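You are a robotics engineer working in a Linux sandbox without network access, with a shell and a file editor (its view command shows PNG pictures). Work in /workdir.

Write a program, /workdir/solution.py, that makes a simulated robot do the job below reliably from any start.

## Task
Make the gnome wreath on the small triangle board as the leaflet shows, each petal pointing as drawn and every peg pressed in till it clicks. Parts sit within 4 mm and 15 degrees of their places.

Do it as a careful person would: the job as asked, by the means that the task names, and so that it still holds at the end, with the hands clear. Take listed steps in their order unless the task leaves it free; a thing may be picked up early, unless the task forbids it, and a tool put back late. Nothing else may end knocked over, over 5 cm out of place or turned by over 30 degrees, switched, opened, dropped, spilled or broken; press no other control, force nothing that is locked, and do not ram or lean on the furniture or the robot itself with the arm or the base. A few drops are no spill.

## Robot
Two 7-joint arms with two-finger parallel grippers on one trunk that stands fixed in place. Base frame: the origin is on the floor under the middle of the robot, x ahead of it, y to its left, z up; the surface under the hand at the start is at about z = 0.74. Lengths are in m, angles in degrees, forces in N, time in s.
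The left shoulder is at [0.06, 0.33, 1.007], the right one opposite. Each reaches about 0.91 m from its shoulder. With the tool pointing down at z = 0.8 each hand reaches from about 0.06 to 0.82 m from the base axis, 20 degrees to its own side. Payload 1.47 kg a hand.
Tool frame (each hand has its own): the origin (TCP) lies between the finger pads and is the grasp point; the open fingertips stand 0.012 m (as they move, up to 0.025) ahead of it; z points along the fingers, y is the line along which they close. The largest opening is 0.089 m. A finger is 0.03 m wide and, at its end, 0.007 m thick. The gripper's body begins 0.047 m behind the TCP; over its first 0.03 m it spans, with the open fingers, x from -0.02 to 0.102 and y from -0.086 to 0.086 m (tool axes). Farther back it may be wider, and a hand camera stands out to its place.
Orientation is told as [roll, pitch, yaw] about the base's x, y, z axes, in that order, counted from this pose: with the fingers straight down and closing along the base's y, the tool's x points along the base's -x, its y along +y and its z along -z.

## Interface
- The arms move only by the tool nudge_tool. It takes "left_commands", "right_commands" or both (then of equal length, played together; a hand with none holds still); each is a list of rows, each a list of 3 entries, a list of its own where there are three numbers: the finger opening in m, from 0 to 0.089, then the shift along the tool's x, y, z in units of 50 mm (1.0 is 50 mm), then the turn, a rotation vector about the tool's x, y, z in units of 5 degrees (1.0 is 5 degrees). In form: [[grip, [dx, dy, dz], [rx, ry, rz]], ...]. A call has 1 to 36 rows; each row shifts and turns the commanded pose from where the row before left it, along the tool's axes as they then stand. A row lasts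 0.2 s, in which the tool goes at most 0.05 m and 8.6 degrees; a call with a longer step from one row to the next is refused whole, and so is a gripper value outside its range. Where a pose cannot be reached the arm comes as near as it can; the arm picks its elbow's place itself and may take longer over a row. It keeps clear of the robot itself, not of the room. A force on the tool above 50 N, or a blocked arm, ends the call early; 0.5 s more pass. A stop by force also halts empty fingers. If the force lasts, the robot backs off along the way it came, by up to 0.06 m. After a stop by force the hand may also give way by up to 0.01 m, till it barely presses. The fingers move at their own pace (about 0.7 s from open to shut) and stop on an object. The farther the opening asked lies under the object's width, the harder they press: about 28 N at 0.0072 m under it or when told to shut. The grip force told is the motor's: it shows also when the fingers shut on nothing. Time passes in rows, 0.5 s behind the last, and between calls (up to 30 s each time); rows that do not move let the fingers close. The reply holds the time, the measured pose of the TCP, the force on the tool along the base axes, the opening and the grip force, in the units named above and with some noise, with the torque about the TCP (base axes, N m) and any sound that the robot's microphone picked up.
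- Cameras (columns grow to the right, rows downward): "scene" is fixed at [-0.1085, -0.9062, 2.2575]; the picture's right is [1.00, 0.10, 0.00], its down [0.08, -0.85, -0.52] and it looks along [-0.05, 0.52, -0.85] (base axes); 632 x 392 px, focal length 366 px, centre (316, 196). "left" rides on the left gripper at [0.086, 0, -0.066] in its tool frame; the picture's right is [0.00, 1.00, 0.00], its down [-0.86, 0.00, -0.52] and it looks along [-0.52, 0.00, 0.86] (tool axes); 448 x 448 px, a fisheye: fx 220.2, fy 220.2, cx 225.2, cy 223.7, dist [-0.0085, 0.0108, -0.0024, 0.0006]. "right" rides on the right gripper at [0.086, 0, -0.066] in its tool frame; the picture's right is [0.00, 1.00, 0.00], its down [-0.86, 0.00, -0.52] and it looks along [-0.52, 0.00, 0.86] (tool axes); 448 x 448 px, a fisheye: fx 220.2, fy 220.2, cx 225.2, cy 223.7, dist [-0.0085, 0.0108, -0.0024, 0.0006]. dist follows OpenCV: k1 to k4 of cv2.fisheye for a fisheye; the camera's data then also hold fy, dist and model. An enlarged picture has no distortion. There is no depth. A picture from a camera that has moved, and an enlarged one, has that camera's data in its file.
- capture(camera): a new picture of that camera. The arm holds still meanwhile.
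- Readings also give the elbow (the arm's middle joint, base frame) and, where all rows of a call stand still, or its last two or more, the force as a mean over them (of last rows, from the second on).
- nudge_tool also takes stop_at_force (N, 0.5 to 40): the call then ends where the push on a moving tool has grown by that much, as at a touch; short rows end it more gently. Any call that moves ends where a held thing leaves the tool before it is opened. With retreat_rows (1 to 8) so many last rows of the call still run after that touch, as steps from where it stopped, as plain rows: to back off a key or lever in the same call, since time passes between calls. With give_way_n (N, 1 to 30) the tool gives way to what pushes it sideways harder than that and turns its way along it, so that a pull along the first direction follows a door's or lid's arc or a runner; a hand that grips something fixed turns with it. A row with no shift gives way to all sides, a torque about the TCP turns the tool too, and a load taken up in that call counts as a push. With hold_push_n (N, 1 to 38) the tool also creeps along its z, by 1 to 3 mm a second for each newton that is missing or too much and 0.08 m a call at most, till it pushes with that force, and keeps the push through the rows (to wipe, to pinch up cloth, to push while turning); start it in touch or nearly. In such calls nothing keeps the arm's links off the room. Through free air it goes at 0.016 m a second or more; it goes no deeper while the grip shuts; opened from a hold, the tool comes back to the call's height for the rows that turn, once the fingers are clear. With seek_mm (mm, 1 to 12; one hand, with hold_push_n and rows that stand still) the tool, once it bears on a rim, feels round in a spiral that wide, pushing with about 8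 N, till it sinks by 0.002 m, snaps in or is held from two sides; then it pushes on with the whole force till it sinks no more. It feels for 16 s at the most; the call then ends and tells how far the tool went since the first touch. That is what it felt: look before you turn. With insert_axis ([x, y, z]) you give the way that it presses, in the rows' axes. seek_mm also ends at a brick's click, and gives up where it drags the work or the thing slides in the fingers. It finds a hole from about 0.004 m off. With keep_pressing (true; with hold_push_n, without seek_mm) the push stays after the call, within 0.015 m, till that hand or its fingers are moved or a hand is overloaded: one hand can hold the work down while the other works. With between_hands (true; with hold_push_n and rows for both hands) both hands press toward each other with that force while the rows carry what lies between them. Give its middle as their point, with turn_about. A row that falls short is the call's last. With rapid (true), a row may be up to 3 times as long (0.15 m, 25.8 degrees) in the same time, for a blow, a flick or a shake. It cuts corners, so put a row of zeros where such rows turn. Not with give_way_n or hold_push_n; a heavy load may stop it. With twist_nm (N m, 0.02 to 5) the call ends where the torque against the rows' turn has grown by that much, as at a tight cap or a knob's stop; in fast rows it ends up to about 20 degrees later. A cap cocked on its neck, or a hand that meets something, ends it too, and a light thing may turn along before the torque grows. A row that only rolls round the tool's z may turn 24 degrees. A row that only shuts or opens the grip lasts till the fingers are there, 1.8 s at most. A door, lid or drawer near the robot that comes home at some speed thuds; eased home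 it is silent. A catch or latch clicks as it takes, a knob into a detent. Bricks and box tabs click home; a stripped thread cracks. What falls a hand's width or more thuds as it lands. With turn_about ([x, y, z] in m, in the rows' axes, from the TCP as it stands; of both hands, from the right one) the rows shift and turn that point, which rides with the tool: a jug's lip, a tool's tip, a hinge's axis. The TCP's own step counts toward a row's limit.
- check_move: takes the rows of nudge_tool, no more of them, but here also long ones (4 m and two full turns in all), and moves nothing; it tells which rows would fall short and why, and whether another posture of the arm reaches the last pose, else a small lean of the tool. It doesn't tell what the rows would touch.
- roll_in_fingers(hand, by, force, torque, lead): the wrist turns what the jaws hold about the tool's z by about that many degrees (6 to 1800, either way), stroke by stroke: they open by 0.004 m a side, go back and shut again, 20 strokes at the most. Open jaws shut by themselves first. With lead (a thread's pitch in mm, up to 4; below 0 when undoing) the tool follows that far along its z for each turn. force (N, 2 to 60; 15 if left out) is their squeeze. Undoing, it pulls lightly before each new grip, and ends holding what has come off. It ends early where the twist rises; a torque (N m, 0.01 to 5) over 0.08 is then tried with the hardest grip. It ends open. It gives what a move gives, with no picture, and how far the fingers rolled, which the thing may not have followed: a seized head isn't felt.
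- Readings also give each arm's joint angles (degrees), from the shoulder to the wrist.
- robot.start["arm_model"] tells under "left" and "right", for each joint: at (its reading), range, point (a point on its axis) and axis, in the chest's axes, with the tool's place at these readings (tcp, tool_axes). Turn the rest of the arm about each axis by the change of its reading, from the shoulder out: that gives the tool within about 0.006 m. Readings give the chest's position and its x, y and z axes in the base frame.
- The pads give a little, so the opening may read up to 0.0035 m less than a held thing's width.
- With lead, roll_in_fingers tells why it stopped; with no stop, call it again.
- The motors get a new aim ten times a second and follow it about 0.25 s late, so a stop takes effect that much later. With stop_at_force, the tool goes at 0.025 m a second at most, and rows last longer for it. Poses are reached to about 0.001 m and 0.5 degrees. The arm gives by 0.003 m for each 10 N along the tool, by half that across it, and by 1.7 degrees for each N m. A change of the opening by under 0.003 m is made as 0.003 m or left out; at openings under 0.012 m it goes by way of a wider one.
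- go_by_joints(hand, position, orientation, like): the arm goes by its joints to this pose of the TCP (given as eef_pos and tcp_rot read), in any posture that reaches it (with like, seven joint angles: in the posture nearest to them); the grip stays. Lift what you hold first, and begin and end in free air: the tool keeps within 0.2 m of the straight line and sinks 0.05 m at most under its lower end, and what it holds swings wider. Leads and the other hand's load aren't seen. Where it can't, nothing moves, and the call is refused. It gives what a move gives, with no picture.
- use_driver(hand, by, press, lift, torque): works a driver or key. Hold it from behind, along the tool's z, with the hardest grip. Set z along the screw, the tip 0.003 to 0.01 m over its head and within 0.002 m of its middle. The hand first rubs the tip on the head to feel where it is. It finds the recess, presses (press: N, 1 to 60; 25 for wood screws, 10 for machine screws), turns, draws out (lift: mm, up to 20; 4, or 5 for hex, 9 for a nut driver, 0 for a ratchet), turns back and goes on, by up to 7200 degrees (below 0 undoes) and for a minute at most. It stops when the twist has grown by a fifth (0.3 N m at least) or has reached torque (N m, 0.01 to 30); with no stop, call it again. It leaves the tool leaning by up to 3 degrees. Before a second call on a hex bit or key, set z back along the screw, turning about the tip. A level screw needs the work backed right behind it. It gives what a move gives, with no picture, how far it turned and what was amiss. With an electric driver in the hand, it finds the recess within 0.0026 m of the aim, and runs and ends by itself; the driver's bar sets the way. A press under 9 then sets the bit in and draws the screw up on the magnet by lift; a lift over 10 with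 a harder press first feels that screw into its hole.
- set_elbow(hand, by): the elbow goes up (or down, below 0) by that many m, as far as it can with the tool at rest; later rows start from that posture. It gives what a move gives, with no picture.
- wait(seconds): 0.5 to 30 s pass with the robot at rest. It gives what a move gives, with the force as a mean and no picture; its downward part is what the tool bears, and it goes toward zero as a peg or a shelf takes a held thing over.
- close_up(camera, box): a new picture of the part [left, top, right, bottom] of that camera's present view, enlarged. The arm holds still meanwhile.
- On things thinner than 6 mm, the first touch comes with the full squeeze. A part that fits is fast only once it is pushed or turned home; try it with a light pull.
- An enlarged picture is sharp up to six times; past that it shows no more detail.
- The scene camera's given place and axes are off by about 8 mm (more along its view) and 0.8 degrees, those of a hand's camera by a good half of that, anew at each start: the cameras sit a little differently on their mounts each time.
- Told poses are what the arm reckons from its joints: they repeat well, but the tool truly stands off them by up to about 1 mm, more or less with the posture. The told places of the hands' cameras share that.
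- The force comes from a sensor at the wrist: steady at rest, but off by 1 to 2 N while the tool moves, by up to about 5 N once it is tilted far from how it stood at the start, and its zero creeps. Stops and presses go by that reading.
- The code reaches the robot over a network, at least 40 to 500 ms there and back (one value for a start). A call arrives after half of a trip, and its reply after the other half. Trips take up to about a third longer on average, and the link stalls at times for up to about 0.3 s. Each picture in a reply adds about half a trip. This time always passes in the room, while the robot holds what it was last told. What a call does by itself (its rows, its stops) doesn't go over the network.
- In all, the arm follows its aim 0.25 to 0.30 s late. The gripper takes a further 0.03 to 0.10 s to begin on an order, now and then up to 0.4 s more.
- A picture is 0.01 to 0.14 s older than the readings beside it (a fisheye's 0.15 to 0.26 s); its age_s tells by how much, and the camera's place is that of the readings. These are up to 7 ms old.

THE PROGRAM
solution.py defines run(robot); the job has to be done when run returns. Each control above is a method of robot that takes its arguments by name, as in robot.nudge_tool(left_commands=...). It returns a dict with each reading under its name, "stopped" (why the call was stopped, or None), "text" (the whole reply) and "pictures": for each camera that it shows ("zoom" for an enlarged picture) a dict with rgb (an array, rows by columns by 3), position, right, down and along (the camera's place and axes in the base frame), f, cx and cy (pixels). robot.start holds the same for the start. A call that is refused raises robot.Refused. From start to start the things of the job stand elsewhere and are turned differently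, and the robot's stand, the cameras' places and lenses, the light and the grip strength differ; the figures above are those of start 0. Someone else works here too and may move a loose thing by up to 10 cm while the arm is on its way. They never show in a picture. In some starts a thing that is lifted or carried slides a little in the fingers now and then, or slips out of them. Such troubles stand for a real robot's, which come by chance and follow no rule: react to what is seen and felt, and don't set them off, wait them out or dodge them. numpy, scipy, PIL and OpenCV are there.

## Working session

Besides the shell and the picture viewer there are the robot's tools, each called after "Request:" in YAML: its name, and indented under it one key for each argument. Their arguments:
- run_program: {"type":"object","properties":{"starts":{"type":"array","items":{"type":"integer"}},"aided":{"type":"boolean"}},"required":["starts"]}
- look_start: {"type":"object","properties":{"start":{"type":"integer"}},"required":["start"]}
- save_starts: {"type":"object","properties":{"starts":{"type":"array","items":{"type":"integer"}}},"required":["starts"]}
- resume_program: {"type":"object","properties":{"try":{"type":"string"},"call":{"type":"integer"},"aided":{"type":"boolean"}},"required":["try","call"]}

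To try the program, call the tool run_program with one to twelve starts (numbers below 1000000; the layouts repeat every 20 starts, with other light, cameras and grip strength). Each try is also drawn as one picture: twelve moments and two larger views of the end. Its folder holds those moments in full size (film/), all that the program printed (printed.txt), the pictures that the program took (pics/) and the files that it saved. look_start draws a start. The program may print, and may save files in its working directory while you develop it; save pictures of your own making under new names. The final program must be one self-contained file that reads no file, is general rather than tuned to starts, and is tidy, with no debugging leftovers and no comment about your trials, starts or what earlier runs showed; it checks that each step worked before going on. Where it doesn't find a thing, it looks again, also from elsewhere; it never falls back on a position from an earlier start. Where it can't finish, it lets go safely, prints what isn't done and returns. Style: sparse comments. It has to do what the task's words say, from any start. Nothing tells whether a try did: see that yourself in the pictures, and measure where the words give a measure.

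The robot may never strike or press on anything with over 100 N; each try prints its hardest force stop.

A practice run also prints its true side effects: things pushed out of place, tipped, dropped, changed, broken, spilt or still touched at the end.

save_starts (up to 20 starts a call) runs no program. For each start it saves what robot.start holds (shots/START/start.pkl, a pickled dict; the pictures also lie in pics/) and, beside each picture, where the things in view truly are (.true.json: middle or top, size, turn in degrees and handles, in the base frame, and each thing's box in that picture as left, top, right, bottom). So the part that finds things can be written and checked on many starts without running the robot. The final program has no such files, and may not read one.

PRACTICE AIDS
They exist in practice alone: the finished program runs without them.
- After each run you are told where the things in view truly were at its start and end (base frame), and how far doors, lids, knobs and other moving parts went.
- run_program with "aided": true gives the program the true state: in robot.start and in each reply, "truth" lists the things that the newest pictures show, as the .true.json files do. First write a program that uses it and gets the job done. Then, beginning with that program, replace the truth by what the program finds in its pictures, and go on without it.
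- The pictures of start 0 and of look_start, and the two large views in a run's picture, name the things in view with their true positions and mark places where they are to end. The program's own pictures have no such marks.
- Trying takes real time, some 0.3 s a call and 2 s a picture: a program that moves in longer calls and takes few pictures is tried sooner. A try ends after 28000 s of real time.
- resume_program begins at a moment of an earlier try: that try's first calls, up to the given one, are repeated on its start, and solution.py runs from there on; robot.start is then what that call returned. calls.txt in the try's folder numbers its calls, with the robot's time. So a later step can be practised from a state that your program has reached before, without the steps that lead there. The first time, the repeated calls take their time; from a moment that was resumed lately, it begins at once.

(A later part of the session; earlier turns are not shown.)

```bash
cd /workdir && cat src/l_job.py
```

```text
# ---------------------------------------------------------------- the job

# A pinched part slides along the fingers and turns about their closing line; a clasped one turns any way.
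PINCHED, CLASPED = (1, 0.02, 1, 0.005, 1, 0.02, 0.5), (1, 0.08, 1, 1, 1, 1, 0.5)
PINCH = 0.018 * Z


def fit_in_hand(part, grasp, width, views):
    """The part's pose in the tool's frame, from pictures in that frame."""
    chance, swing = np.random.default_rng(0), 0.012 / part.solid.radius

    def fit_near(T, freedom, count):
        solid = part.solid.squashed(inv(T), np.clip((width - 2 * MM) / grasp.width, 0.58, 1))
        upsets = chance.normal(0, [0.006, 0.006, 0.005, swing / 2, swing, swing], (count, 6)) * freedom[:6]
        starts = [T] + [shift(PINCH) @ twist(upset) @ shift(-PINCH) @ T for upset in upsets]
        return best_fit(solid, starts, views, [], freedom=freedom, pivot=PINCH)

    fit = fit_near(inv(grasp.G), PINCHED, 50)
    if part.kind in BALLS:
        other = fit_near(fit.T, CLASPED, 120)
        return other if other.merit > fit.merit + 0.5 else fit
    if fit.score < 0.55:
        others = [fit_near(fit.T @ change, CLASPED, 10 if k else 80) for k, change in enumerate(look_alikes(part.kind))]
        other = max(others, key=lambda other: other.merit)
        return other if other.merit > fit.merit + 0.2 * abs(fit.merit) else fit
    return fit


class Job:
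    def __init__(self, robot):
        self.hands = Hands(robot)
        self.scene = None
        self.doubts = []
        self.failures = []

    # ---- moving about

    def travel(self, arm, goal, rest=0):
        """Goes up, across and down to the goal."""
        if arm.is_twisted and goal is not arm.rest:
            self.make_way(arm)
        level = self.scene.headroom(np.linspace(arm.aim[:3, 3], goal[:3, 3], 12)) + (0.05 if arm.part else 0)
        stops = [arm.aim] + [arm.over(T, level) for T in (arm.aim, goal)] + [goal]
        legs = [arm.path(start, end) for start, end in zip(stops, stops[1:]) if not np.allclose(start, end, atol=1e-4)]
        if not (arm.play(sum(legs, []) + [goal] * rest) and arm.is_at(goal, 0.025, 6 * DEG)):
            raise Setback(f"the {arm.side} hand didn't get where it was sent")

    def make_way(self, arm):
        if not arm.is_at(arm.rest, 0.02):
            self.travel(arm, arm.rest)
        arm.park()

    def feel_in(self, arm, goal, last):
        """Goes to the goal, the last stretch by touch."""
        arm.move(shift(unit(arm.aim[:3, 3] - goal[:3, 3]) * last) @ goal, step=0.025)
        arm.move(goal, step=0.005, stop_at_force=8)
        if not arm.is_at(goal, 4 * MM, 4 * DEG):
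            raise Setback(f'the {arm.side} hand met something on its way in')

    # ---- finding things

    def get_bearings(self):
        board = find_board(self.hands)
        views, boards = [], []
        for arm in self.hands:
            arm.other.park()
            slanted, upright = slanted_views(arm, board[:3, 3]), scan_side(arm, board)
            boards.append(calibrate(arm, slanted + upright, board))
            views += upright
        self.scene = Scene(pose(boards[0][:3, :3], np.mean(boards, axis=0)[:3, 3]))
        self.take_stock(views)

    def take_stock(self, views):
        scene = self.scene
        scene.parts = scene.having('placed', 'held')
        scene.check_holders(views)
        self.doubts = scene.search(views, apply(scene.kit, [0.07, 0, 0]), np.array([0.29, 0.56]), scene.wanting())

    def survey(self):
        views = []
        for arm in self.hands:
            self.make_way(arm.other)
            self.make_way(arm)
            views += scan_side(arm, self.scene.kit)
        self.scene.follow_board(from_above(views, self.scene.board[:3, 3]), 0.11)
        self.take_stock(views)
        self.scene.strictness = max(0.85 * self.scene.strictness, 0.6)

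    def circle(self, spot, radius):
        arm = self.hands.left if spot[1] > 0 else self.hands.right
        arm = arm.other if arm.part else arm
        self.make_way(arm.other)
        if arm.is_twisted:
            self.make_way(arm)
        level = self.scene.headroom(spot[None])
        arm.opening = FULL_OPEN
        self.travel(arm, arm.upright(np.r_[spot[:2], level], arm.sign * (290 if arm.q[6] > 0 else 10) * DEG))
        views = arm.circle(spot, radius, level)
        self.scene.follow_board(views)
        return views

    def look_for(self, kind, spot, radius):
        """Searches round the spot; tells whether such a part was found."""
        known = len(self.scene.parts)
        self.doubts = self.scene.search(self.circle(spot, radius), spot, radius * np.ones(2), [kind])[:1] + self.doubts
        return len(self.scene.parts) > known

    def find(self, kind):
        """Looks closely where such a part may be, else at the whole table again."""
        for k, (doubted, spot) in enumerate(self.doubts):
            if doubted == kind:
                del self.doubts[:k + 1]
                return self.look_for(kind, spot, 0.1)
        self.survey()

    def examine(self, part):
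        """Looks at the part from all round, or for it if it is gone."""
        scene = self.scene
        if part.state != 'dropped':
            views = self.circle(part.middle, part.solid.radius + 0.03)
            fit, sure = scene.refit(part.kind, [part.T], views, part)
            if sure:
                change = inv(part.T) @ fit.T
                if np.linalg.norm(change[:3, 3]) > 5 * MM or angle(change[:3, 2], Z) > 10 * DEG:
                    part.state = 'loose'
                part.T, part.examined = fit.T, True
                return
        scene.parts.remove(part)
        if not self.look_for(part.kind, part.middle, 0.14) and part.state == 'dropped':
            self.survey()

    def locate_board(self, arm, place):
        view = arm.look(apply(self.scene.board, place[:3, 3] / 2), 0.16)
        arm.part.T = arm.T @ inv(arm.grasp.G)
        if not self.scene.follow_board([view], 0.02):
            self.survey()
            raise Setback("the board isn't where it was")

    # ---- handling parts

    def fetch(self, planner, parts):
        """Takes the next action toward holding one of the parts, or toward making room to grasp it."""
        choice = planner.pick(parts)[1]
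        for other in self.scene.having('loose'):
            if choice is None and other not in parts and self.scene.gap_to(other, [(parts[0].kind, parts[0].T)]) < 0.03:
                choice = Planner(self.hands, self.scene, other.kind).pick([other])[1]
        part, arm, grasp, tool = choice or (parts[0], None, None, None)
        if not part.examined:
            self.examine(part)
        elif grasp is None or (len(part.misses) > 5 and part.state == 'loose'):
            self.drag(part)
        else:
            self.pick(part, arm, grasp, inv(part.T) @ tool)

    def pick(self, part, arm, grasp, G):
        self.make_way(arm.other)
        part.misses.append(grasp.G)
        arm.opening = grasp.opening
        self.travel(arm, part.T @ G @ shift(-0.07 * Z), rest=2)
        part.examined = False
        self.last_look(arm, part)
        way = self.scene.way_out(part)[0]
        self.feel_in(arm, part.T @ G, 0.03)
        self.grip(arm, part, grasp, part.T @ G)
        for step in (0.025 * way, 0.025 * way):
            if not arm.move(shift(step) @ arm.aim, step=0.005, stop_at_force=12):
                part.state, part.T = 'loose', arm.T @ inv(arm.grasp.G)
                part.misses.append(grasp.G)
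                self.let_go(arm)
                raise Setback(f'the {part.kind} is caught on something')

    def last_look(self, arm, part):
        view, things = arm.look(part.middle, part.solid.radius + 0.02), self.scene.things(part.middle, 0.1, part)
        fit = track(part.solid, part.T, [view], things, freedom=LEVEL)
        if fit.score < EVIDENCE[part.kind][0] / max(len(part.misses), 1.4) ** 0.5:
            raise Setback(f"the {part.kind} isn't where it was")
        if part.state == 'racked':
            self.scene.move_kit((fit.T - part.T)[:3, 3] / 2)
        part.T = fit.T

    def grip(self, arm, part, grasp, tool):
        arm.set_opening(0)
        if not max(0.3 * grasp.width - MM, 0.5 * MM) < arm.width < grasp.width + 5 * MM:
            part.empty_grips += arm.width < 3 * MM and part.state != 'held'
            arm.set_opening(grasp.opening)
            raise Setback(f"the fingers didn't close on the {part.kind} as meant")
        arm.part, arm.grasp = part, grasp._replace(G=grasp.G @ shift((inv(tool) @ arm.T)[:3, 3] * [1, 0, 1]))
        part.state, part.examined, part.empty_grips, part.tamps = 'held', False, 0, 0
        part.misses.pop()

    def let_go(self, arm):
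        arm.part = None
        arm.set_opening(max(arm.width, arm.grasp.width) + 11 * MM)
        arm.back_off(0.06)

    def drag(self, part):
        """Draws a part that can't be grasped a little way along, under the shut fingers."""
        if part.state == 'racked':
            raise Setback(f'no grasp fits the {part.kind}')
        things, chance = self.scene.things(part.middle, 0.1, part), np.random.default_rng(self.hands.calls)
        way = min((0.04 * heading(yaw) for yaw in chance.uniform(0, 2 * np.pi, 6)),
                  key=lambda way: max(self.scene.overlap(part.solid, shift(way * share) @ part.T, things) for share in (0.5, 1)))
        points = apply(part.T, part.solid.skin)
        top = points[np.argmax(points[:, 2] - 0.5 * np.linalg.norm(points - part.middle, axis=1))]
        arm, tool = self.fingertips_on(top, np.arctan2(way[1], way[0]))
        part.state, part.examined, part.misses = 'loose', False, []
        self.travel(arm, shift(0.04 * Z) @ tool)
        arm.touch_down(shift(-0.02 * Z) @ tool)
        arm.bear_down(3)
        arm.move(shift(way) @ arm.aim, step=0.005, stop_at_force=8)
        arm.back_off(0.05)

    def fingertips_on(self, point, yaw):
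        """The free arm and its upright pose that best put the shut fingertips on the point."""
        options = [(arm, pose(tool_rotation(yaw + turn), point + fingertip(0) * Z)) for arm in self.hands for turn in (0, np.pi)]
        arm, tool = min(options, key=lambda option: option[0].strain(option[1]) + np.linalg.norm(option[0].T[:3, 3] - point))
        self.make_way(arm.other)
        arm.opening = 0.0
        return arm, tool

    def set_down(self, arm):
        part = arm.part
        tool = Planner(self.hands, self.scene, part.kind).free_spot(arm)
        self.make_way(arm.other)
        self.travel(arm, shift(Z * 2 * part.solid.radius) @ tool)
        arm.move(tool, step=0.005, stop_at_force=4)
        part.state, part.T, part.examined = 'loose', arm.T @ inv(arm.grasp.G), False
        self.let_go(arm)

    def show(self, holder):
        """The other hand's pictures of the held part from three sides, in the holder's frame."""
        looker, solid = holder.other, holder.part.solid
        shown = [pose(tool_rotation(holder.sign * yaw * DEG, -holder.sign * 55 * DEG * X), MEETING) for yaw in (55, 115, 175)]
        if holder.is_twisted:
            self.make_way(holder)
        shown = shown[::-1] if holder.q[6] > -60 * DEG else shown
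        self.travel(holder, shown[0])
        looker.opening = FULL_OPEN
        self.travel(looker, looker.facing(apply(shown[0], 0.025 * Z), looker.sign * 90 * DEG, 0.17 + solid.radius,
                                          15 * DEG, -looker.sign * 60 * DEG * X), rest=2)
        views = []
        for T in shown:
            if views:
                holder.move(T, rest=2)
            middle = apply(holder.T @ inv(holder.grasp.G), solid.middle)
            views.append(looker.look(middle, solid.radius + 0.025).relative_to(holder.T))
        self.make_way(looker)
        return views

    def inspect(self, holder):
        """Measures how the part sits in the fingers; tells whether it was made out."""
        part = holder.part
        fit = fit_in_hand(part, holder.grasp, holder.width, self.show(holder))
        part.examined = fit.score > EVIDENCE[part.kind][0]
        if part.examined:
            holder.grasp = holder.grasp._replace(G=inv(fit.T))
        return part.examined

    def hand_over(self, giver, grasp, T):
        taker, part = giver.other, giver.part
        self.travel(giver, T @ giver.grasp.G, rest=1)
        tool = giver.T @ inv(giver.grasp.G) @ grasp.G
        part.misses.append(grasp.G)
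        part.examined = False
        taker.opening = grasp.opening
        self.travel(taker, tool @ shift(-0.17 * Z))
        try:
            self.feel_in(taker, tool, 0.04)
            self.grip(taker, part, grasp, tool)
        except Setback:
            taker.back_off(0.17)
            self.make_way(taker)
            raise
        self.let_go(giver)
        giver.back_off(0.1)
        self.make_way(giver)

    def press(self, arm, place, tool):
        """Presses the held part in at its place and lets go of it."""
        scene, part = self.scene, arm.part
        G, clicks = inv(scene.board) @ tool, self.hands.clicks
        part.examined = False
        self.failures.append(arm)
        self.travel(arm, HOVER @ scene.board @ G, rest=2)
        self.locate_board(arm, place)
        goal = scene.board @ G
        self.feel_in(arm, shift((PEG + 3 * MM) * Z) @ goal, 0.025)
        arm.touch_down(goal)
        if arm.T[2, 3] > goal[2, 3] + 6 * MM:
            arm.play([arm.aim] * 3, hold_push_n=10, seek_mm=5, insert_axis=(-goal[2, :3]).tolist())
        if arm.T[2, 3] > goal[2, 3] + 6 * MM and self.hands.clicks == clicks:
            raise Setback(f"the {part.kind} didn't find its hole")
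        if arm.grasp.firm and self.hands.clicks == clicks:
            arm.push_home(goal[2, 3] - 5 * MM)
        part.state, part.T = 'loose', shift((arm.T - goal)[:3, 3] * [1, 1, 0]) @ scene.board @ place
        self.let_go(arm)
        if self.hands.clicks > clicks or self.tamp(part):
            part.state, part.T = 'placed', scene.board @ place

    def tamp(self, part):
        """Pushes a part that stands in its hole down with the shut fingers; tells whether it clicked."""
        clicks, top = self.hands.clicks, TOPS[part.kind] * MM
        part.examined = False
        part.tamps += 1
        for x in (0, -0.04, 0.04) if part.kind == 'brim' else (0,):
            if self.hands.clicks == clicks:
                arm, tool = self.fingertips_on(apply(part.T, [x, 0, top]), np.arctan2(part.T[1, 1], part.T[0, 1]))
                G = inv(part.T) @ tool
                self.travel(arm, shift(0.06 * Z) @ tool, rest=2)
                self.last_look(arm, part)
                self.feel_in(arm, shift(0.012 * Z) @ part.T @ G, 0.02)
                arm.touch_down(shift(-4 * MM * Z) @ part.T @ G)
                if self.hands.clicks == clicks:
                    arm.push_home(tool[2, 3] - 7 * MM)
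                arm.back_off(0.05)
        return self.hands.clicks > clicks

    # ---- the order of things

    def in_the_way(self, kind, place, gap=0.012):
        return [part for part in self.scene.having('loose') if self.scene.gap_to(part, [(kind, self.scene.board @ place)]) < gap]

    def carry_on(self, holder, kind, place):
        """Takes the next action with a held part."""
        part = holder.part
        if part.kind == kind and not self.in_the_way(kind, place) and (part.examined or self.inspect(holder)):
            planner = Planner(self.hands, self.scene, kind, place, self.failures)
            cost, tool = planner.seating(holder, holder.grasp)
            anew = starting_anew(holder.grasp) + 3
            choice = planner.hand_over(holder, min(cost - 2, anew))
            if choice is not None:
                return self.hand_over(holder, *choice)
            if cost < anew:
                return self.press(holder, place, tool)
        return self.set_down(holder)

    def advance(self, kind, place):
        """Takes the next action toward filling this place."""
        scene = self.scene
        for arm in self.hands:
            if arm.part:
                return self.carry_on(arm, kind, place)
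        for part in scene.having('dropped'):
            return self.examine(part)
        for part in scene.having('loose'):
            if part.kind == kind and part.examined and part.tamps < 3 and sits(part, scene.board @ place):
                if self.tamp(part):
                    part.state, part.T = 'placed', scene.board @ place
                return None
        planner = Planner(self.hands, scene, kind, place, self.failures)
        blocking = self.in_the_way(kind, place, 0.012 if planner.seat_is_free() else 0.04)
        for part in sorted(blocking, key=lambda part: part.kind == kind):
            return self.fetch(planner if part.kind == kind else Planner(self.hands, scene, part.kind), [part])
        parts = [part for part in scene.having('racked', 'loose') if part.kind == kind]
        return self.fetch(planner, parts) if parts else self.find(kind)

    def recover(self):
        """Notes what was dropped or never there, and gets the hands clear of the things."""
        scene = self.scene
        for arm in self.hands:
            if arm.part and arm.width < 0.5 * MM:
                part, arm.part = arm.part, None
                part.state, part.T = 'dropped', shift(np.r_[arm.T[:2, 3], scene.table + 0.02] - part.solid.middle)
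        for part in scene.having('loose'):
            if part.empty_grips > 2:
                scene.parts.remove(part)
                scene.phantoms.append(part.middle)
        for arm in self.hands:
            if arm.T[2, 3] < scene.table + 0.11:
                arm.move(shift(0.05 * (Z if arm.part else -arm.aim[:3, 2])) @ arm.aim, step=0.01)

    def mend(self):
        """Sees to the parts that were heard to pop out again."""
        scene, hands = self.scene, self.hands

        def missing():
            return len(scene.having('placed')) - hands.caught

        if any(arm.part for arm in hands):
            return
        if missing() > 0:
            views = self.circle(hands.last_pop, 0.13)
            near = sorted(scene.having('placed'), key=lambda part: np.linalg.norm((part.T[:3, 3] - hands.last_pop)[:2]))[:3]
            for part in near:
                things = scene.things(part.middle, 0.1, part)
                fit = track(part.solid, part.T, views, things)
                if missing() > 0 and not (sits(part, fit.T) and scene.confirms(part.kind, fit, views, things, 0.7)):
                    part.state, part.examined = 'loose', False
            for part in near:
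                if missing() > 0 and part.state == 'placed':
                    T, part.state = part.T, 'loose'
                    self.tamp(part)
                    part.state, part.T = 'placed', T
        hands.caught = len(scene.having('placed'))

    def fill(self, kind, place):
        self.failures, self.scene.strictness = [], 1.0
        for _ in range(50):
            try:
                self.recover()
                self.mend()
                if self.scene.is_filled(place):
                    return
                self.advance(kind, place)
            except Setback as setback:
                print(f'{setback}; trying again')
        raise Setback(f'too many tries at a {kind}')

    def build(self):
        self.get_bearings()
        for _ in range(2 * len(PLACES)):
            for kind, places in self.scene.vacancies()[:1]:
                self.fill(kind, min(places, key=lambda place: len(self.in_the_way(kind, place))))

    def wind_up(self):
        """Puts down what is still held and takes the hands out of the way."""
        self.recover()
        for arm in self.hands:
            if arm.part:
                self.set_down(arm)
            self.make_way(arm)


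def run(robot):
    job = Job(robot)
    try:
        job.build()
    except Setback as setback:
        print(f'Giving up: {setback}.')
    if job.scene:
        try:
            job.wind_up()
        except Setback as setback:
            print(f'The hands may not be clear: {setback}.')
    left = job.scene.vacancies() if job.scene else STEPS
    print('Not pressed in: ' + ', '.join(f'{len(places)} x {kind}' for kind, places in left) if left else 'The wreath is done.')
```

```bash
cd /workdir && cat src/d_camera.py src/e_track.py src/f_models.py
```

```text
# ---------------------------------------------------------------- cameras

CAMERA_MOUNT = pose(np.array([Y, [-0.8557, 0, -0.5175], [-0.5175, 0, 0.8557]]).T, [0.086, 0, -0.066])

# From the logarithms of the colours to brightness, red over green and green over blue.
TONES = np.array([[0.2, 1, 0], [0.4, -1, 1], [0.4, 0, -1]], np.float32)


class View:
    """An undistorted picture from a hand's camera, with both hands as they stood."""

    def __init__(self, picture, side, tool, mount, hands, cast=(0, 0, 0)):
        self.rgb = np.ascontiguousarray(picture['rgb'])
        self.f = picture['f']
        self.centre = np.array([picture['cx'], picture['cy']]) - 0.5
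        self.side, self.tool, self.hands, self.cast = side, tool, hands, cast
        self.size = np.array(self.rgb.shape[1::-1])
        self.set_mount(mount)

    def set_mount(self, mount):
        self.T = self.tool @ mount
        self.eye = self.T[:3, 3]

    def relative_to(self, T):
        """Moves the view into this frame."""
        mount = inv(self.tool) @ self.T
        self.tool, self.hands = inv(T) @ self.tool, [(inv(T) @ tool, width) for tool, width in self.hands]
        self.set_mount(mount)
        return self

    def local(self, points):
        return (points - self.eye) @ self.T[:3, :3]

    def project(self, points):
        q = self.local(points)
        return self.f * q[..., :2] / np.maximum(q[..., 2:], 1e-3) + self.centre

    def rays(self, pixels):
        q = (np.asarray(pixels) - self.centre) / self.f
        return np.concatenate([q, np.ones_like(q[..., :1])], axis=-1) @ self.T[:3, :3].T

    def on_level(self, pixels, z):
        d = self.rays(pixels)
        return self.eye + d * (z - self.eye[2]) / np.minimum(d[..., 2:], -1e-3)

    @cached_property
    def light(self):
        return cv2.GaussianBlur(self.rgb.astype(np.float32), (0, 0), 0.8) + 8

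    @property
    def tones(self):
        return (np.log(self.light) @ TONES - self.cast).astype(np.float32)

    def sample(self, picture, points):
        pixels = self.project(points).astype(np.float32).reshape(len(points), -1, 2)
        values = cv2.remap(picture, pixels, None, cv2.INTER_LINEAR, borderMode=cv2.BORDER_REPLICATE)
        return values.reshape(points.shape[:-1] + picture.shape[2:])

    def tones_at(self, points):
        return np.log(self.sample(self.light, points[None])[0]) @ TONES - self.cast

    def holds(self, pixels, margin=0):
        return np.all((pixels >= margin) & (pixels <= self.size - 1 - margin), axis=-1)


def dark_dots(view, diameter):
    """Middles of the dark dots of about this many pixels across on a pale grey ground."""
    smooth = cv2.GaussianBlur(view.rgb.astype(np.float32), (0, 0), 0.7)
    size = 2 * int(diameter * 1.1) + 3
    ground = cv2.morphologyEx(smooth, cv2.MORPH_CLOSE, cv2.getStructuringElement(cv2.MORPH_ELLIPSE, (size, size)))
    depth = 1 - smooth[..., 2] / (ground[..., 2] + 1)
    labels, _ = ndimage.label((depth > 0.3) & (ground[..., 2] > 0.7 * ground[..., 0]) & (ground[..., 2] > 35))
    dots = []
    for k, (rows, cols) in enumerate(ndimage.find_objects(labels)):
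        blob = labels[rows, cols] == k + 1
        if not 0.12 * diameter ** 2 < blob.sum() < 2.5 * diameter ** 2 or blob.mean() < 0.5:
            continue
        top, left = max(rows.start - 2, 0), max(cols.start - 2, 0)
        weight = np.clip((depth[top:rows.stop + 2, left:cols.stop + 2] - 0.12) / 0.35, 0, 1)
        row, col = ndimage.center_of_mass(weight)
        dots.append((left + col, top + row))
    return np.array(dots).reshape(-1, 2)


def match_pattern(points, pattern, tolerance):
    """The level pose that lays the most pattern points on the points, and how many it lays."""
    found, model = points[:, 0] + 1j * points[:, 1], pattern[:, 0] + 1j * pattern[:, 1]
    i, j = np.triu_indices(len(found), 1)
    a, b = np.nonzero(np.abs(model[:, None] - model) > 0.07)
    m, n = np.nonzero(np.abs(np.abs(found[i] - found[j])[:, None] - np.abs(model[a] - model[b])) < tolerance)
    if not len(m):
        return None, 0
    turn = np.exp(1j * np.angle((found[j] - found[i])[m] / (model[b] - model[a])[n]))
    origin = (found[i] + found[j])[m] / 2 - turn * (model[a] + model[b])[n] / 2
    laid = origin[:, None] + turn[:, None] * model
    miss = cKDTree(points[:, :2]).query(np.stack([laid.real, laid.imag], -1), distance_upper_bound=tolerance)[0]
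    k = np.argmin(np.minimum(miss, tolerance).sum(1))
    T = pose(rot(Z * np.angle(turn[k])), [origin[k].real, origin[k].imag, points[0, 2]])
    return T, int((miss[k] < tolerance).sum())


def colour_cast(views, board):
    """The tint that a camera gives the grey board."""
    spots = apply(board, np.array([(x, y, 0) for x in range(-30, 31, 10) for y in range(-130, 60, 10)]) * MM)
    tones = [view.tones_at(spots)[view.holds(view.project(spots))] for view in views]
    return np.median(np.vstack(tones), axis=0) * [0, 1, 1]


# ---------------------------------------------------------------- fitting a shape to pictures

def in_sight(view, points, screens):
    """Which points the picture shows, past the hands and the screens (pairs of solid and pose)."""
    seen = view.holds(view.project(points), 3)
    way = np.linalg.norm(points - view.eye, axis=1)
    for solid, T in [(gripper(width), T) for T, width in view.hands] + screens:
        back = inv(T)
        seen &= solid.entry(apply(back, view.eye), apply(back, points)) > 1 - 1.5 * MM / way
    return seen


def nearest_edges(view, points, normals, contrasts, span):
    """How far along each normal the likeliest edge lies, and how clear it is."""
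    pixel = np.median(np.linalg.norm(view.project(points + MM * normals) - view.project(points), axis=1))
    step = max(0.7 / pixel, 0.35) * MM
    marks = np.arange(-int(span / step) - 2, int(span / step) + 3) * step
    along = np.cross(normals, unit(points - view.eye))[:, None] * np.array([[-2], [0], [2]]) * step
    light = view.sample(view.light, (points[:, None] + along)[:, :, None] + normals[:, None, None] * marks[:, None])
    tones = light / light.mean((1, 2), keepdims=True) @ TONES
    change = np.gradient(tones.mean(1), axis=1)
    rise = np.maximum(-np.einsum('ijk,ik->ij', change, contrasts), 0) + 0.35 * np.linalg.norm(change, axis=-1)
    rise -= np.linalg.norm(tones[:, 2] - tones[:, 0], axis=-1) / 8
    rise *= 0.5 * MM / step
    before, here, after = rise[:, :-2], rise[:, 1:-1], rise[:, 2:]
    peaks = np.where((here >= before) & (here > after), np.maximum(here - 0.005, 0), 0)
    best = np.arange(len(points)), (peaks * np.exp(-(marks[1:-1] / span) ** 2)).argmax(1)
    fine = (after - before)[best] / np.maximum(2 * (2 * here - before - after)[best], 1e-6)
    return marks[1:-1][best[1]] + step * np.clip(fine, -1, 1), peaks[best] / (peaks[best] + 0.03)


def outline_edges(solid, T, views, screens, span, swell, sway):
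    found, spacing = [np.zeros((0, 9))], max(solid.radius / 25, 1.5 * MM)
    for view in views:
        right = view.T[:3, 0]
        points, normals, contrasts = solid.outline(apply(inv(T), view.eye), spacing)
        points, normals = apply(T, points + swell * normals) + sway * right, normals @ T[:3, :3].T
        seen = in_sight(view, points + MM * normals, screens)
        if seen.any():
            offsets, clear = nearest_edges(view, points[seen], normals[seen], contrasts[seen], span)
            found.append(np.c_[points[seen], normals[seen], normals[seen] @ right, offsets, clear])
    found = np.vstack(found)
    return found[:, :3], found[:, 3:6], *found[:, 6:].T


# How freely a fit may shift along x, y, z, turn about them, and sway.
ANY_WAY, LEVEL = (1, 1, 1, 1, 1, 1, 0), (1, 1, 0, 0, 0, 1, 0)
Fit = namedtuple('Fit', 'T score merit')


def track(solid, T, views, screens, spans=(4, 3, 2, 1.5), freedom=ANY_WAY, pivot=None):
    """The pose near T whose outline lies on the pictures' edges, with the share of it that does.

    Two more unknowns are fitted: the sway, a sideways error of the camera's place, and how far
    blur makes the outline swell.
    """
    stiffness = np.diag(np.r_[np.repeat([0.3, 3e-5, 0.3], [3, 3, 1]) / (np.square(freedom) + 1e-8), 10])
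    pivot, total = apply(T, solid.middle) if pivot is None else pivot, np.zeros(8)
    for span in np.array(spans) * MM:
        points, normals, sideways, offsets, clear = outline_edges(solid, T, views, screens, span, total[7], total[6])
        if len(points) < 12:
            return Fit(T, 0.0, -np.inf)
        J = np.c_[normals, np.cross(points - pivot - total[:3], normals), sideways, np.ones(len(points))]
        step = np.zeros(8)
        for softness in (1, 0.5, 0.3, 0.25):
            weights = clear / (1 + ((offsets - J @ step) / (softness * span)) ** 2) ** 2
            step = np.linalg.solve(J.T * weights @ J + stiffness, J.T * weights @ offsets - stiffness @ total)
        matches = clear * np.exp(-((offsets - J @ step) / MM) ** 2)
        T = shift(pivot + total[:3]) @ twist(step) @ shift(-pivot - total[:3]) @ T
        total += step
    return Fit(T, matches.mean(), (matches - 0.2).sum() / len(views))


def best_fit(solid, starts, views, screens, penalty=lambda T: 0, **limits):
    """Tracks from many starts and drops the worse ones round by round."""
    for spans in ((5, 3.5), (3, 2), (3, 2, 1.5)):
        fits = [track(solid, T, views, screens, spans, **limits) for T in starts]
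        fits.sort(key=lambda fit: penalty(fit.T) - fit.merit)
        starts = [fit.T for fit in fits[:max(len(fits) // 4, 3)]]
    return fits[0]


# ---------------------------------------------------------------- the kit and its parts
# Sizes are in millimetres. The board's frame has its origin on top, between the brim's holes,
# with y toward the tip. A part's frame has its origin at the foot, with the peg along -z.

TABLE_HEIGHT = 0.74
TABLE = -22.2 * MM
PEG = 11 * MM
LEAF_ROOT, LEAF_TIP = np.array([6.5, 0, 15.1]), np.array([84.0, 0, 49.0])
LEAF_AXIS = unit(LEAF_TIP - LEAF_ROOT)
LEAF_NORMAL = np.cross(LEAF_AXIS, Y)


def peg(x=0):
    return lathe((-11.2, 0.7), (-7.7, 3), (2, 3), sides=12, at=(x, 0))


def ball(radius, height):
    return directions(140) * radius * 1.008 + height * Z


def petal(colour):
    sections = [(0, 7, 3), (0.22, 15.5, 3.8), (0.36, 19.5, 4.2), (0.5, 21.5, 4.1), (0.64, 20, 3.8),
                (0.78, 15.5, 2.7), (0.9, 8.6, 1.5), (1, 1.2, 0.5)]
    ring = lathe((0, 1), sides=8)
    leaf = np.vstack([LEAF_ROOT + s * (LEAF_TIP - LEAF_ROOT) + ring[:, :1] * wide * Y + ring[:, 1:2] * thick * LEAF_NORMAL
                      for s, wide, thick in sections])
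    return Solid(lathe((0, 8.5), (22.6, 8.5)), leaf, peg(), contrasts=[colour, colour, WHITE])


def snowflake():
    arm = box((-2.7, 2.7), (0, 24), (0.8, 3.6))
    twigs = [box((-1.9, 1.9), (0, 7.4), (0.8, 3.6)) @ rot(Z * side).T + 15 * Y for side in (-1, 1)]
    blue = [piece @ rot(Z * k * 60 * DEG).T for k in range(6) for piece in [arm] + twigs]
    knob = lathe((1, 7.3), (10.5, 7.3), (14, 6.3), (16.8, 3.6), (17.8, 0.1))
    return Solid(*blue, knob, peg(), contrasts=[BLUE] * 18 + [WHITE] * 2)


def brim():
    body = np.vstack([box((-82.5, 82.5), (-12, 12), (35, 34)), box((-83.5, 83.5), (-15.5, 15.5), (6, 30)),
                      box((-79, 79), (-12, 12), (0, 1))])
    return Solid(body, peg(-40), peg(40))


SOLIDS = {
    'white petal': petal(WHITE),
    'red petal': petal(RED),
    'brim': brim(),
    'nose': Solid(ball(20.8, 20.5), peg(), contrasts=[PEACH, WHITE]),
    'pompom': Solid(ball(19.4, 24), lathe((0, 6), (10, 6)), peg()),
    'snowflake': snowflake(),
}

TOPS = {'white petal': 22.6, 'red petal': 22.6, 'brim': 35, 'nose': 41.3, 'pompom': 43.4, 'snowflake': 17.8}


def seat(x, y, z=0, turn=0):
    return pose(rot(Z * turn * DEG), np.array([x, y, z]) * MM)


def row(turn, *spots):
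    return [seat(side * x, y, turn=turn) for x, y in spots for side in ((1, -1) if x else (1,))]


# The leaflet's steps, in their order.
STEPS = [
    ('white petal', row(-90, (0, -146), (44, -134), (88, -121))),
    ('white petal', row(-90, (22, -94), (66, -81))),
    ('brim', [seat(0, 0)]),
    ('nose', [seat(0, -43)]),
    ('white petal', row(-90, (54, -41))),
    ('red petal', row(90, (23, 75))),
    ('red petal', row(90, (0, 35), (46, 35))),
    ('pompom', [seat(0, 182)]),
    ('snowflake', [seat(0, 0, 35)]),
]
PLACES = [(kind, place) for kind, places in STEPS for place in places]

HOLES = np.array([T[:3, 3] for kind, T in PLACES if kind not in ('brim', 'snowflake')] + [X * 0.04, X * -0.04])

HOLDERS = (
    [('white petal', seat(x, -259.8, 1, -90)) for x in range(-135, 136, 54)]
    + [('white petal', seat(x, -366.8, 1, -90)) for x in range(-108, 109, 54)]
    + [('red petal', seat(x, 336, 1, 90)) for x in range(-120, 121, 60)]
    + [('brim', seat(55, 270.5, 1)), ('nose', seat(-105, 270.5, 1)),
       ('pompom', seat(-110, 193, 1)), ('snowflake', seat(110, 193, 1))])

HOLDER_HOLES = np.array([apply(T, X * x) for kind, T in HOLDERS for x in ((-0.04, 0.04) if kind == 'brim' else (0,))])

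BOARD = Solid(np.vstack([lathe((-13, 10), (0, 10), at=at) for at in ((118, -150.6), (-118, -150.6), (7, 188), (-7, 188))]))

RACKS = Solid(
    box((-164.5, 164.5), (-451, 428), (-22, -13)),
    box((-148, 148), (-273, -247), (-13, 1)), box((-148, 148), (-298.5, -292), (-13, 27.5)),
    box((-121, 121), (-380, -354), (-13, 1)), box((-121, 121), (-405.5, -399), (-13, 27.5)),
    box((-133, 133), (323, 349), (-13, 1)), box((-133, 133), (368, 374.5), (-13, 27.5)),
    box((-125, 125), (257.5, 284), (-13, 1)),
    box((-123, -97), (180, 206), (-13, 1)), box((97, 123), (180, 206), (-13, 1)))

# The least share of its outline and of its colour that the pictures must show of a part.
EVIDENCE = {'white petal': (0.4, 0.5), 'red petal': (0.4, 0.6), 'brim': (0.45, 0.7), 'nose': (0.3, 0.7),
            'pompom': (0.24, 0.6), 'snowflake': (0.3, 0.4)}


def has_colour(kind, tones):
    red, yellow = tones[..., 1], tones[..., 2]
    if kind == 'red petal':
        return red > 0.7
    if kind == 'snowflake':
        return (red < -0.08) & (yellow < -0.04)
    if kind == 'nose':
        return (red > 0.12) & (red < 0.6) & (red - yellow > -0.07)
    return (np.abs(red) < 0.13) & (np.abs(yellow) < 0.2)
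```

```bash
cd /workdir && cat src/i_scene.py src/j_grasps.py
```

```text
# ---------------------------------------------------------------- the model of the table

def turned(axis, degrees, about):
    return [shift(about) @ pose(rot(axis * turn * DEG)) @ shift(-about) for turn in degrees]


def look_alikes(kind):
    """Changes of pose that leave the part's outline much the same."""
    if 'petal' in kind:
        middle = (LEAF_ROOT + LEAF_TIP) / 2 * MM
        return [end @ roll for end in turned(LEAF_NORMAL, (0, 180), middle)
                for roll in turned(LEAF_AXIS, range(0, 360, 60), middle)]
    if kind == 'brim':
        return [shift(X * along) @ roll for roll in turned(X, range(0, 360, 90), Z * 0.0175)
                for along in (0, -0.008, 0.008)]
    if kind == 'snowflake':
        return [flip @ spin for flip in turned(X, (0, 180), Z * 0.002)
                for spin in turned(Z, (0, 20, 40), Z * 0.002)]
    middle = SOLIDS[kind].pieces[0].mean(0)
    return [shift(middle) @ pose(rot(between(Z, way))) @ shift(-middle) for way in np.vstack([Z, directions(120)])]


class Part:
    """A part and what is known of it. Its state is 'racked', 'loose', 'held', 'dropped' or 'placed'."""

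    def __init__(self, kind, T, state):
        self.kind, self.solid, self.T, self.state = kind, SOLIDS[kind], T, state
        self.examined = state == 'racked'
        self.misses, self.empty_grips, self.tamps = [], 0, 0

    @property
    def middle(self):
        return apply(self.T, self.solid.middle)


def sits(part, seat):
    """Whether the part stands in its hole as it should at this seat, pressed home or not."""
    off = inv(seat) @ part.T
    turn = min(np.linalg.norm(rotvec(off @ spin)) for spin in spins(part.kind))
    return np.linalg.norm(off[:2, 3]) < 4 * MM and abs(off[2, 3]) < 7 * MM and turn < 13 * DEG


class Scene:
    def __init__(self, board):
        self.kit = self.board = board
        self.table = board[2, 3] + TABLE
        self.parts = []
        self.leaflet = []
        self.clutter = np.zeros((0, 3))
        self.phantoms = []
        self.strictness = 1.0

    def having(self, *states):
        return [part for part in self.parts if part.state in states]

    def is_filled(self, place):
        return any(np.linalg.norm((part.T - self.board @ place)[:3, 3]) < MM for part in self.having('placed'))

    def vacancies(self):
        """The unfinished steps with their empty places."""
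        steps = [(kind, [place for place in places if not self.is_filled(place)]) for kind, places in STEPS]
        return [(kind, places) for kind, places in steps if places]

    def things(self, near, reach=0.2, without=None):
        """The solids with their poses that lie near a point."""
        parts = [part for part in self.parts if part is not without and part.state not in ('held', 'dropped')
                 and np.linalg.norm(part.middle - near) < reach + part.solid.radius]
        return [(RACKS, self.kit), (BOARD, self.board)] + self.leaflet + [(part.solid, part.T) for part in parts]

    def follow_board(self, views, reach=0.0):
        """Finds the board anew, since it lies loose on the tray; tells whether it was made out."""
        screens = [(part.solid, part.T) for part in self.parts if part.state != 'dropped']
        fit = track(BOARD, self.board, views, screens, (8, 5, 3, 2), LEVEL)
        if fit.score < 0.5 and reach:
            offsets = np.arange(-reach, reach + MM, 0.01)
            fit = best_fit(BOARD, [shift([x, y, 0]) @ self.board for x in offsets for y in offsets], views, screens, freedom=LEVEL)
        if fit.score > 0.5:
            for part in self.having('placed'):
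                part.T = fit.T @ inv(self.board) @ part.T
            self.board = fit.T
        return fit.score > 0.5

    def move_kit(self, offset):
        self.kit = shift(offset) @ self.kit
        for part in self.having('racked'):
            part.T = shift(offset) @ part.T

    def wreath(self):
        return [(kind, self.board @ place) for kind, place in PLACES]

    def gap_to(self, part, others):
        """How far, seen from above, the part lies from parts of these kinds and poses."""
        cover = np.vstack([apply(T, SOLIDS[kind].skin[::4]) for kind, T in others])
        return cKDTree(cover[:, :2]).query(apply(part.T, part.solid.skin[::4])[:, :2])[0].min()

    def headroom(self, points):
        """The height at which a hand with its load passes over these points."""
        level = self.table + 0.17
        while any(solid.distance(apply(inv(T), points * [1, 1, 0] + level * Z)).min() < 0.07 for solid, T in self.leaflet):
            level += 0.02
        return level

    def overlap(self, solid, T, things):
        """How deep the solid would reach into the table or the things, but for pegs in holes."""
        points = apply(T, solid.skin[::3])
        holes = np.vstack([apply(self.kit, HOLDER_HOLES), apply(self.board, HOLES)])
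        points = points[cKDTree(holes[:, :2]).query(points[:, :2])[0] > 5 * MM]
        return max([self.table - points[:, 2].min()] + [-other.distance(apply(inv(U), points)).min() for other, U in things])

    def way_out(self, part):
        """The direction in which the part is best lifted, and whether it catches even so."""
        things = self.things(part.middle, 0.1, part)
        ways = [Z] + [unit(heading(yaw * DEG) + rise * Z) for rise in (1, 0.4) for yaw in range(0, 360, 45)]
        depths = []
        for way in ways:
            depths.append(max(self.overlap(part.solid, shift(way * far) @ part.T, things) for far in (0.015, 0.03, 0.045)))
            if depths[-1] < 2 * MM or part.state == 'racked':
                return way, False
        return ways[np.argmin(depths)], True

    def confirms(self, kind, fit, views, things, strictness=1.0):
        least_score, least_colour = np.array(EVIDENCE[kind]) * self.strictness * strictness
        return fit.score > least_score and colour_share(kind, fit.T, views, things) > least_colour

    def check_holders(self, views):
        for kind, place in HOLDERS:
            part = Part(kind, self.kit @ place, 'racked')
            seen, things = from_above(views, part.middle), self.things(part.middle, 0.05)
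            fit = track(part.solid, part.T, seen, things, (3, 2, 1.5), LEVEL)
            if self.confirms(kind, fit, seen, things) and np.linalg.norm(fit.T[:3, 3] - part.T[:3, 3]) < 3 * MM:
                part.T = fit.T
                self.parts.append(part)

    def find_leaflet(self, cloud):
        """Looks for a broad slope behind the tray and fills the space under it."""
        behind = cloud[apply(inv(self.kit), cloud)[:, 0] > 0.18] - self.table * Z
        best = np.zeros((0, 3)), 0, 0, 0
        for yaw in np.arange(-45, 46) * DEG:
            for slope in np.arange(35, 71, 5) * DEG:
                foot = behind @ (heading(yaw) - Z / np.tan(slope))
                bins = np.round(foot / 0.004)
                values, counts = np.unique(bins[behind[:, 2] > 0.012], return_counts=True)
                if len(counts) and counts.max() > best[1]:
                    best = behind[np.abs(bins - values[counts.argmax()]) <= 1], counts.max(), yaw, slope
        points, count, yaw, slope = best
        if count > 100:
            points = clumps(points, 0.04, 1)[0] @ rot(Z * yaw) / MM
            foot, sides = np.median(points[:, 0] - points[:, 2] / np.tan(slope)), [points[:, 1].min() - 5, points[:, 1].max() + 5]
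            wedge = np.vstack([box((foot - 4, foot + 400), sides, [0]), box([foot + 240 / np.tan(slope)], sides, [244])])
            self.leaflet = [(Solid(wedge), pose(rot(Z * yaw), self.table * Z))]

    def unexplained(self, cloud, things):
        for solid, T in things:
            near = np.linalg.norm(cloud - apply(T, solid.middle), axis=1) < solid.radius + 0.01
            near[near] = solid.distance(apply(inv(T), cloud[near])) < (2.5 if solid in (RACKS, BOARD) else 4) * MM
            cloud = cloud[~near]
        return cloud

    def refit(self, kind, starts, views, without=None):
        """The best fit among these poses and the look-alikes of the best, and whether it convinces."""
        solid = SOLIDS[kind]
        things = self.things(apply(starts[0], solid.middle), 0.12, without)

        def penalty(T):
            return 2 * max(self.overlap(solid, T, things) / MM - 3, 0)

        fit = best_fit(solid, starts, views, things, penalty)
        if fit.score < 0.7 * EVIDENCE[kind][0]:
            return fit, False
        fit = best_fit(solid, [fit.T @ change for change in look_alikes(kind)], views, things, penalty)
        spots = [apply(T, other.middle) for other, T in things] + self.phantoms
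        taken = np.linalg.norm(spots - apply(fit.T, solid.middle), axis=1).min() < 6 * MM
        return fit, self.confirms(kind, fit, views, things, 0.85 if without else 1) and penalty(fit.T) < 5 and not taken

    def wanting(self):
        """The kinds of which fewer parts are known than the job takes."""
        return [kind for kind in SOLIDS
                if sum(part.kind == kind for part in self.parts) < sum(entry[0] == kind for entry in PLACES)]

    def search(self, views, middle, span, kinds):
        """Adds the loose parts that the pictures show within span of the middle; returns doubtful spots."""
        cloud = edge_cloud(views, middle[:2] - span, middle[:2] + span, self.table, 1.25 * MM)
        cloud = cloud[cloud[:, 2] > self.table + 2.5 * MM]
        if not self.leaflet:
            self.find_leaflet(cloud)
        cloud = self.unexplained(cloud, self.things(middle, 1))
        doubts = []
        for kind in kinds:
            solid, coloured = SOLIDS[kind], beside_colour(kind, cloud, views)
            queue = clumps(coloured, 7 * MM, 30)
            while queue:
                clump = queue.pop(0)
                nearby = coloured[cKDTree(clump).query(coloured)[0] < solid.radius]
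                starts = distinct(solid, guesses(solid, nearby, clump, self.table), 8)
                fit, sure = self.refit(kind, starts, from_above(views, clump.mean(0)))
                spot = apply(fit.T, solid.middle)
                if np.any(np.abs(spot - middle)[:2] > span) or len(from_above(views, spot)) < 3:
                    continue
                if sure:
                    self.parts.append(Part(kind, fit.T, 'loose'))
                    cloud, coloured, *queue = (self.unexplained(points, [(solid, fit.T)])
                                               for points in [cloud, coloured, clump] + queue)
                    queue = [points for points in queue if len(points) >= 30]
                else:
                    doubts.append((fit.score * colour_share(kind, fit.T, from_above(views, spot), []), kind, spot))
        kept = np.any(np.abs(self.clutter[:, :2] - middle[:2]) > span, axis=1)
        self.clutter = np.vstack([self.clutter[kept]] + clumps(cloud, 5 * MM, 60))
        return [(kind, spot) for _, kind, spot in sorted(doubts, key=lambda doubt: -doubt[0])]


# ---------------------------------------------------------------- grasps

# G is the tool's pose in the part's frame. Passes counts the hand-overs before it can be pressed in.
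# A part pivots under a hard push unless the grasp is firm.
Grasp = namedtuple('Grasp', 'G width opening passes cost firm')

BALLS = ('nose', 'pompom')
SYMMETRY = {'brim': 2, 'snowflake': 6, 'nose': 24, 'pompom': 24}


def spins(kind):
    return turned(Z, np.linspace(0, 360, SYMMETRY.get(kind, 1), endpoint=False), 0 * Z)


# Small tilts of a grasp that the closing fingers take out again, with their costs.
SKEWS = list(zip(turned(X, (0, -16, 16), 0.018 * Z), (0, 1.2, 1.2)))


def grips(point, approach, closing, depth, width, passes, cost, firm=True):
    """Grasps whose fingertips reach depth past the point, either way round, opened wide or just enough."""
    origin = np.array(point) * MM + approach * (depth * MM - fingertip(width * MM))
    return [Grasp(pose(np.array([np.cross(side, approach), side, approach]).T, origin),
                  width * MM, (width + play) * MM, passes, cost + extra, firm)
            for side in (closing, -closing) for play, extra in ((16, 0), (9, 1))]


def peg_grips():
    return [grasp for turn in range(0, 180, 45) for grasp in grips((0, 0, -1.5), Z, heading(turn * DEG), 0, 6, 1, 7)]


def on_leaf(along):
    return LEAF_ROOT + along * (LEAF_TIP - LEAF_ROOT)


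def petal_grips():
    found = peg_grips() + grips((2.5, 0, 14), -Z, Y, 8, 25, 0, 3, firm=False)
    for x, pitch, cost in ((-4.5, 0, 0), (-4.5, 20, 1), (-3, 40, 2)):
        found += grips((x, 0, 14), rot(-Y * pitch * DEG) @ -Z, Y, 8, 17, 0, cost)
    for pitch in (70, 100, 130, 155, 180, 205, 225):
        found += grips((-1, 0, 6), rot(-Y * pitch * DEG) @ -Z, Y, 6, 17, 2, 0)
    for turn in range(-30, 211, 20):
        for along, depth, cost in ((0.55, 10, 0), (0.55, 4, 1.5), (0.4, 9, 1), (0.68, 8, 0.7)):
            found += grips(on_leaf(along), rot(LEAF_NORMAL * turn * DEG) @ Y, LEAF_NORMAL, depth, 11, 1,
                           cost + 2 * (abs(turn - 90) > 100))
    for pitch in (0, -20, 20):
        for face, passes in ((1, 1), (-1, 2)):
            found += grips(on_leaf(0.5), rot(Y * pitch * DEG) @ LEAF_NORMAL * face, Y, 4, 43, passes, 3 + abs(pitch) / 20)
    return found


def ball_grips(radius, height):
    found = []
    for pitch in range(0, 166, 15):
        approach = rot(Y * pitch * DEG) @ -Z
        for roll in (0, -35, 35) if pitch else (0,):
            for depth, cost in ((10, 0), (6, 0.7)):
                found += grips(height * Z, approach, rot(approach * roll * DEG) @ Y, depth, 2 * radius,
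                               int(pitch > 60), cost + abs(roll) / 35)
    return found


def brim_grips():
    found = []
    for x in (0, -35, 35, -65, 65):
        for pitch in (0, -25, 25):
            cost, R = abs(x) / 40 + abs(pitch) / 25, rot(Y * pitch * DEG)
            found += grips((x, 0, 17.5), R @ -Z, Y, 7, 31, int(abs(x) > 40), cost)
            found += grips((x, 0, 17.5), R @ Z, Y, 7, 31, 1, cost)
            if abs(x) != 35:
                found += grips((x, 0, 17.5), rot(Z * pitch * DEG) @ Y, Z, 7, 35, 1, cost)
    return found


def snowflake_grips():
    knob = [grasp for turn in (0, 30) for grasp in grips((0, 0, 5.5), -Z, heading(turn * DEG), 0, 14.6, 0, 0)]
    return knob + peg_grips() + grips((0, 0, 2.2), Z, X, 1.5, 44, 1, 1) + grips((0, 11, 2.2), -Y, Z, 0, 4, 2, 0)


GRASPS = {'white petal': petal_grips(), 'red petal': petal_grips(), 'brim': brim_grips(),
          'nose': ball_grips(20.8, 20.5), 'pompom': ball_grips(19.4, 24), 'snowflake': snowflake_grips()}
```

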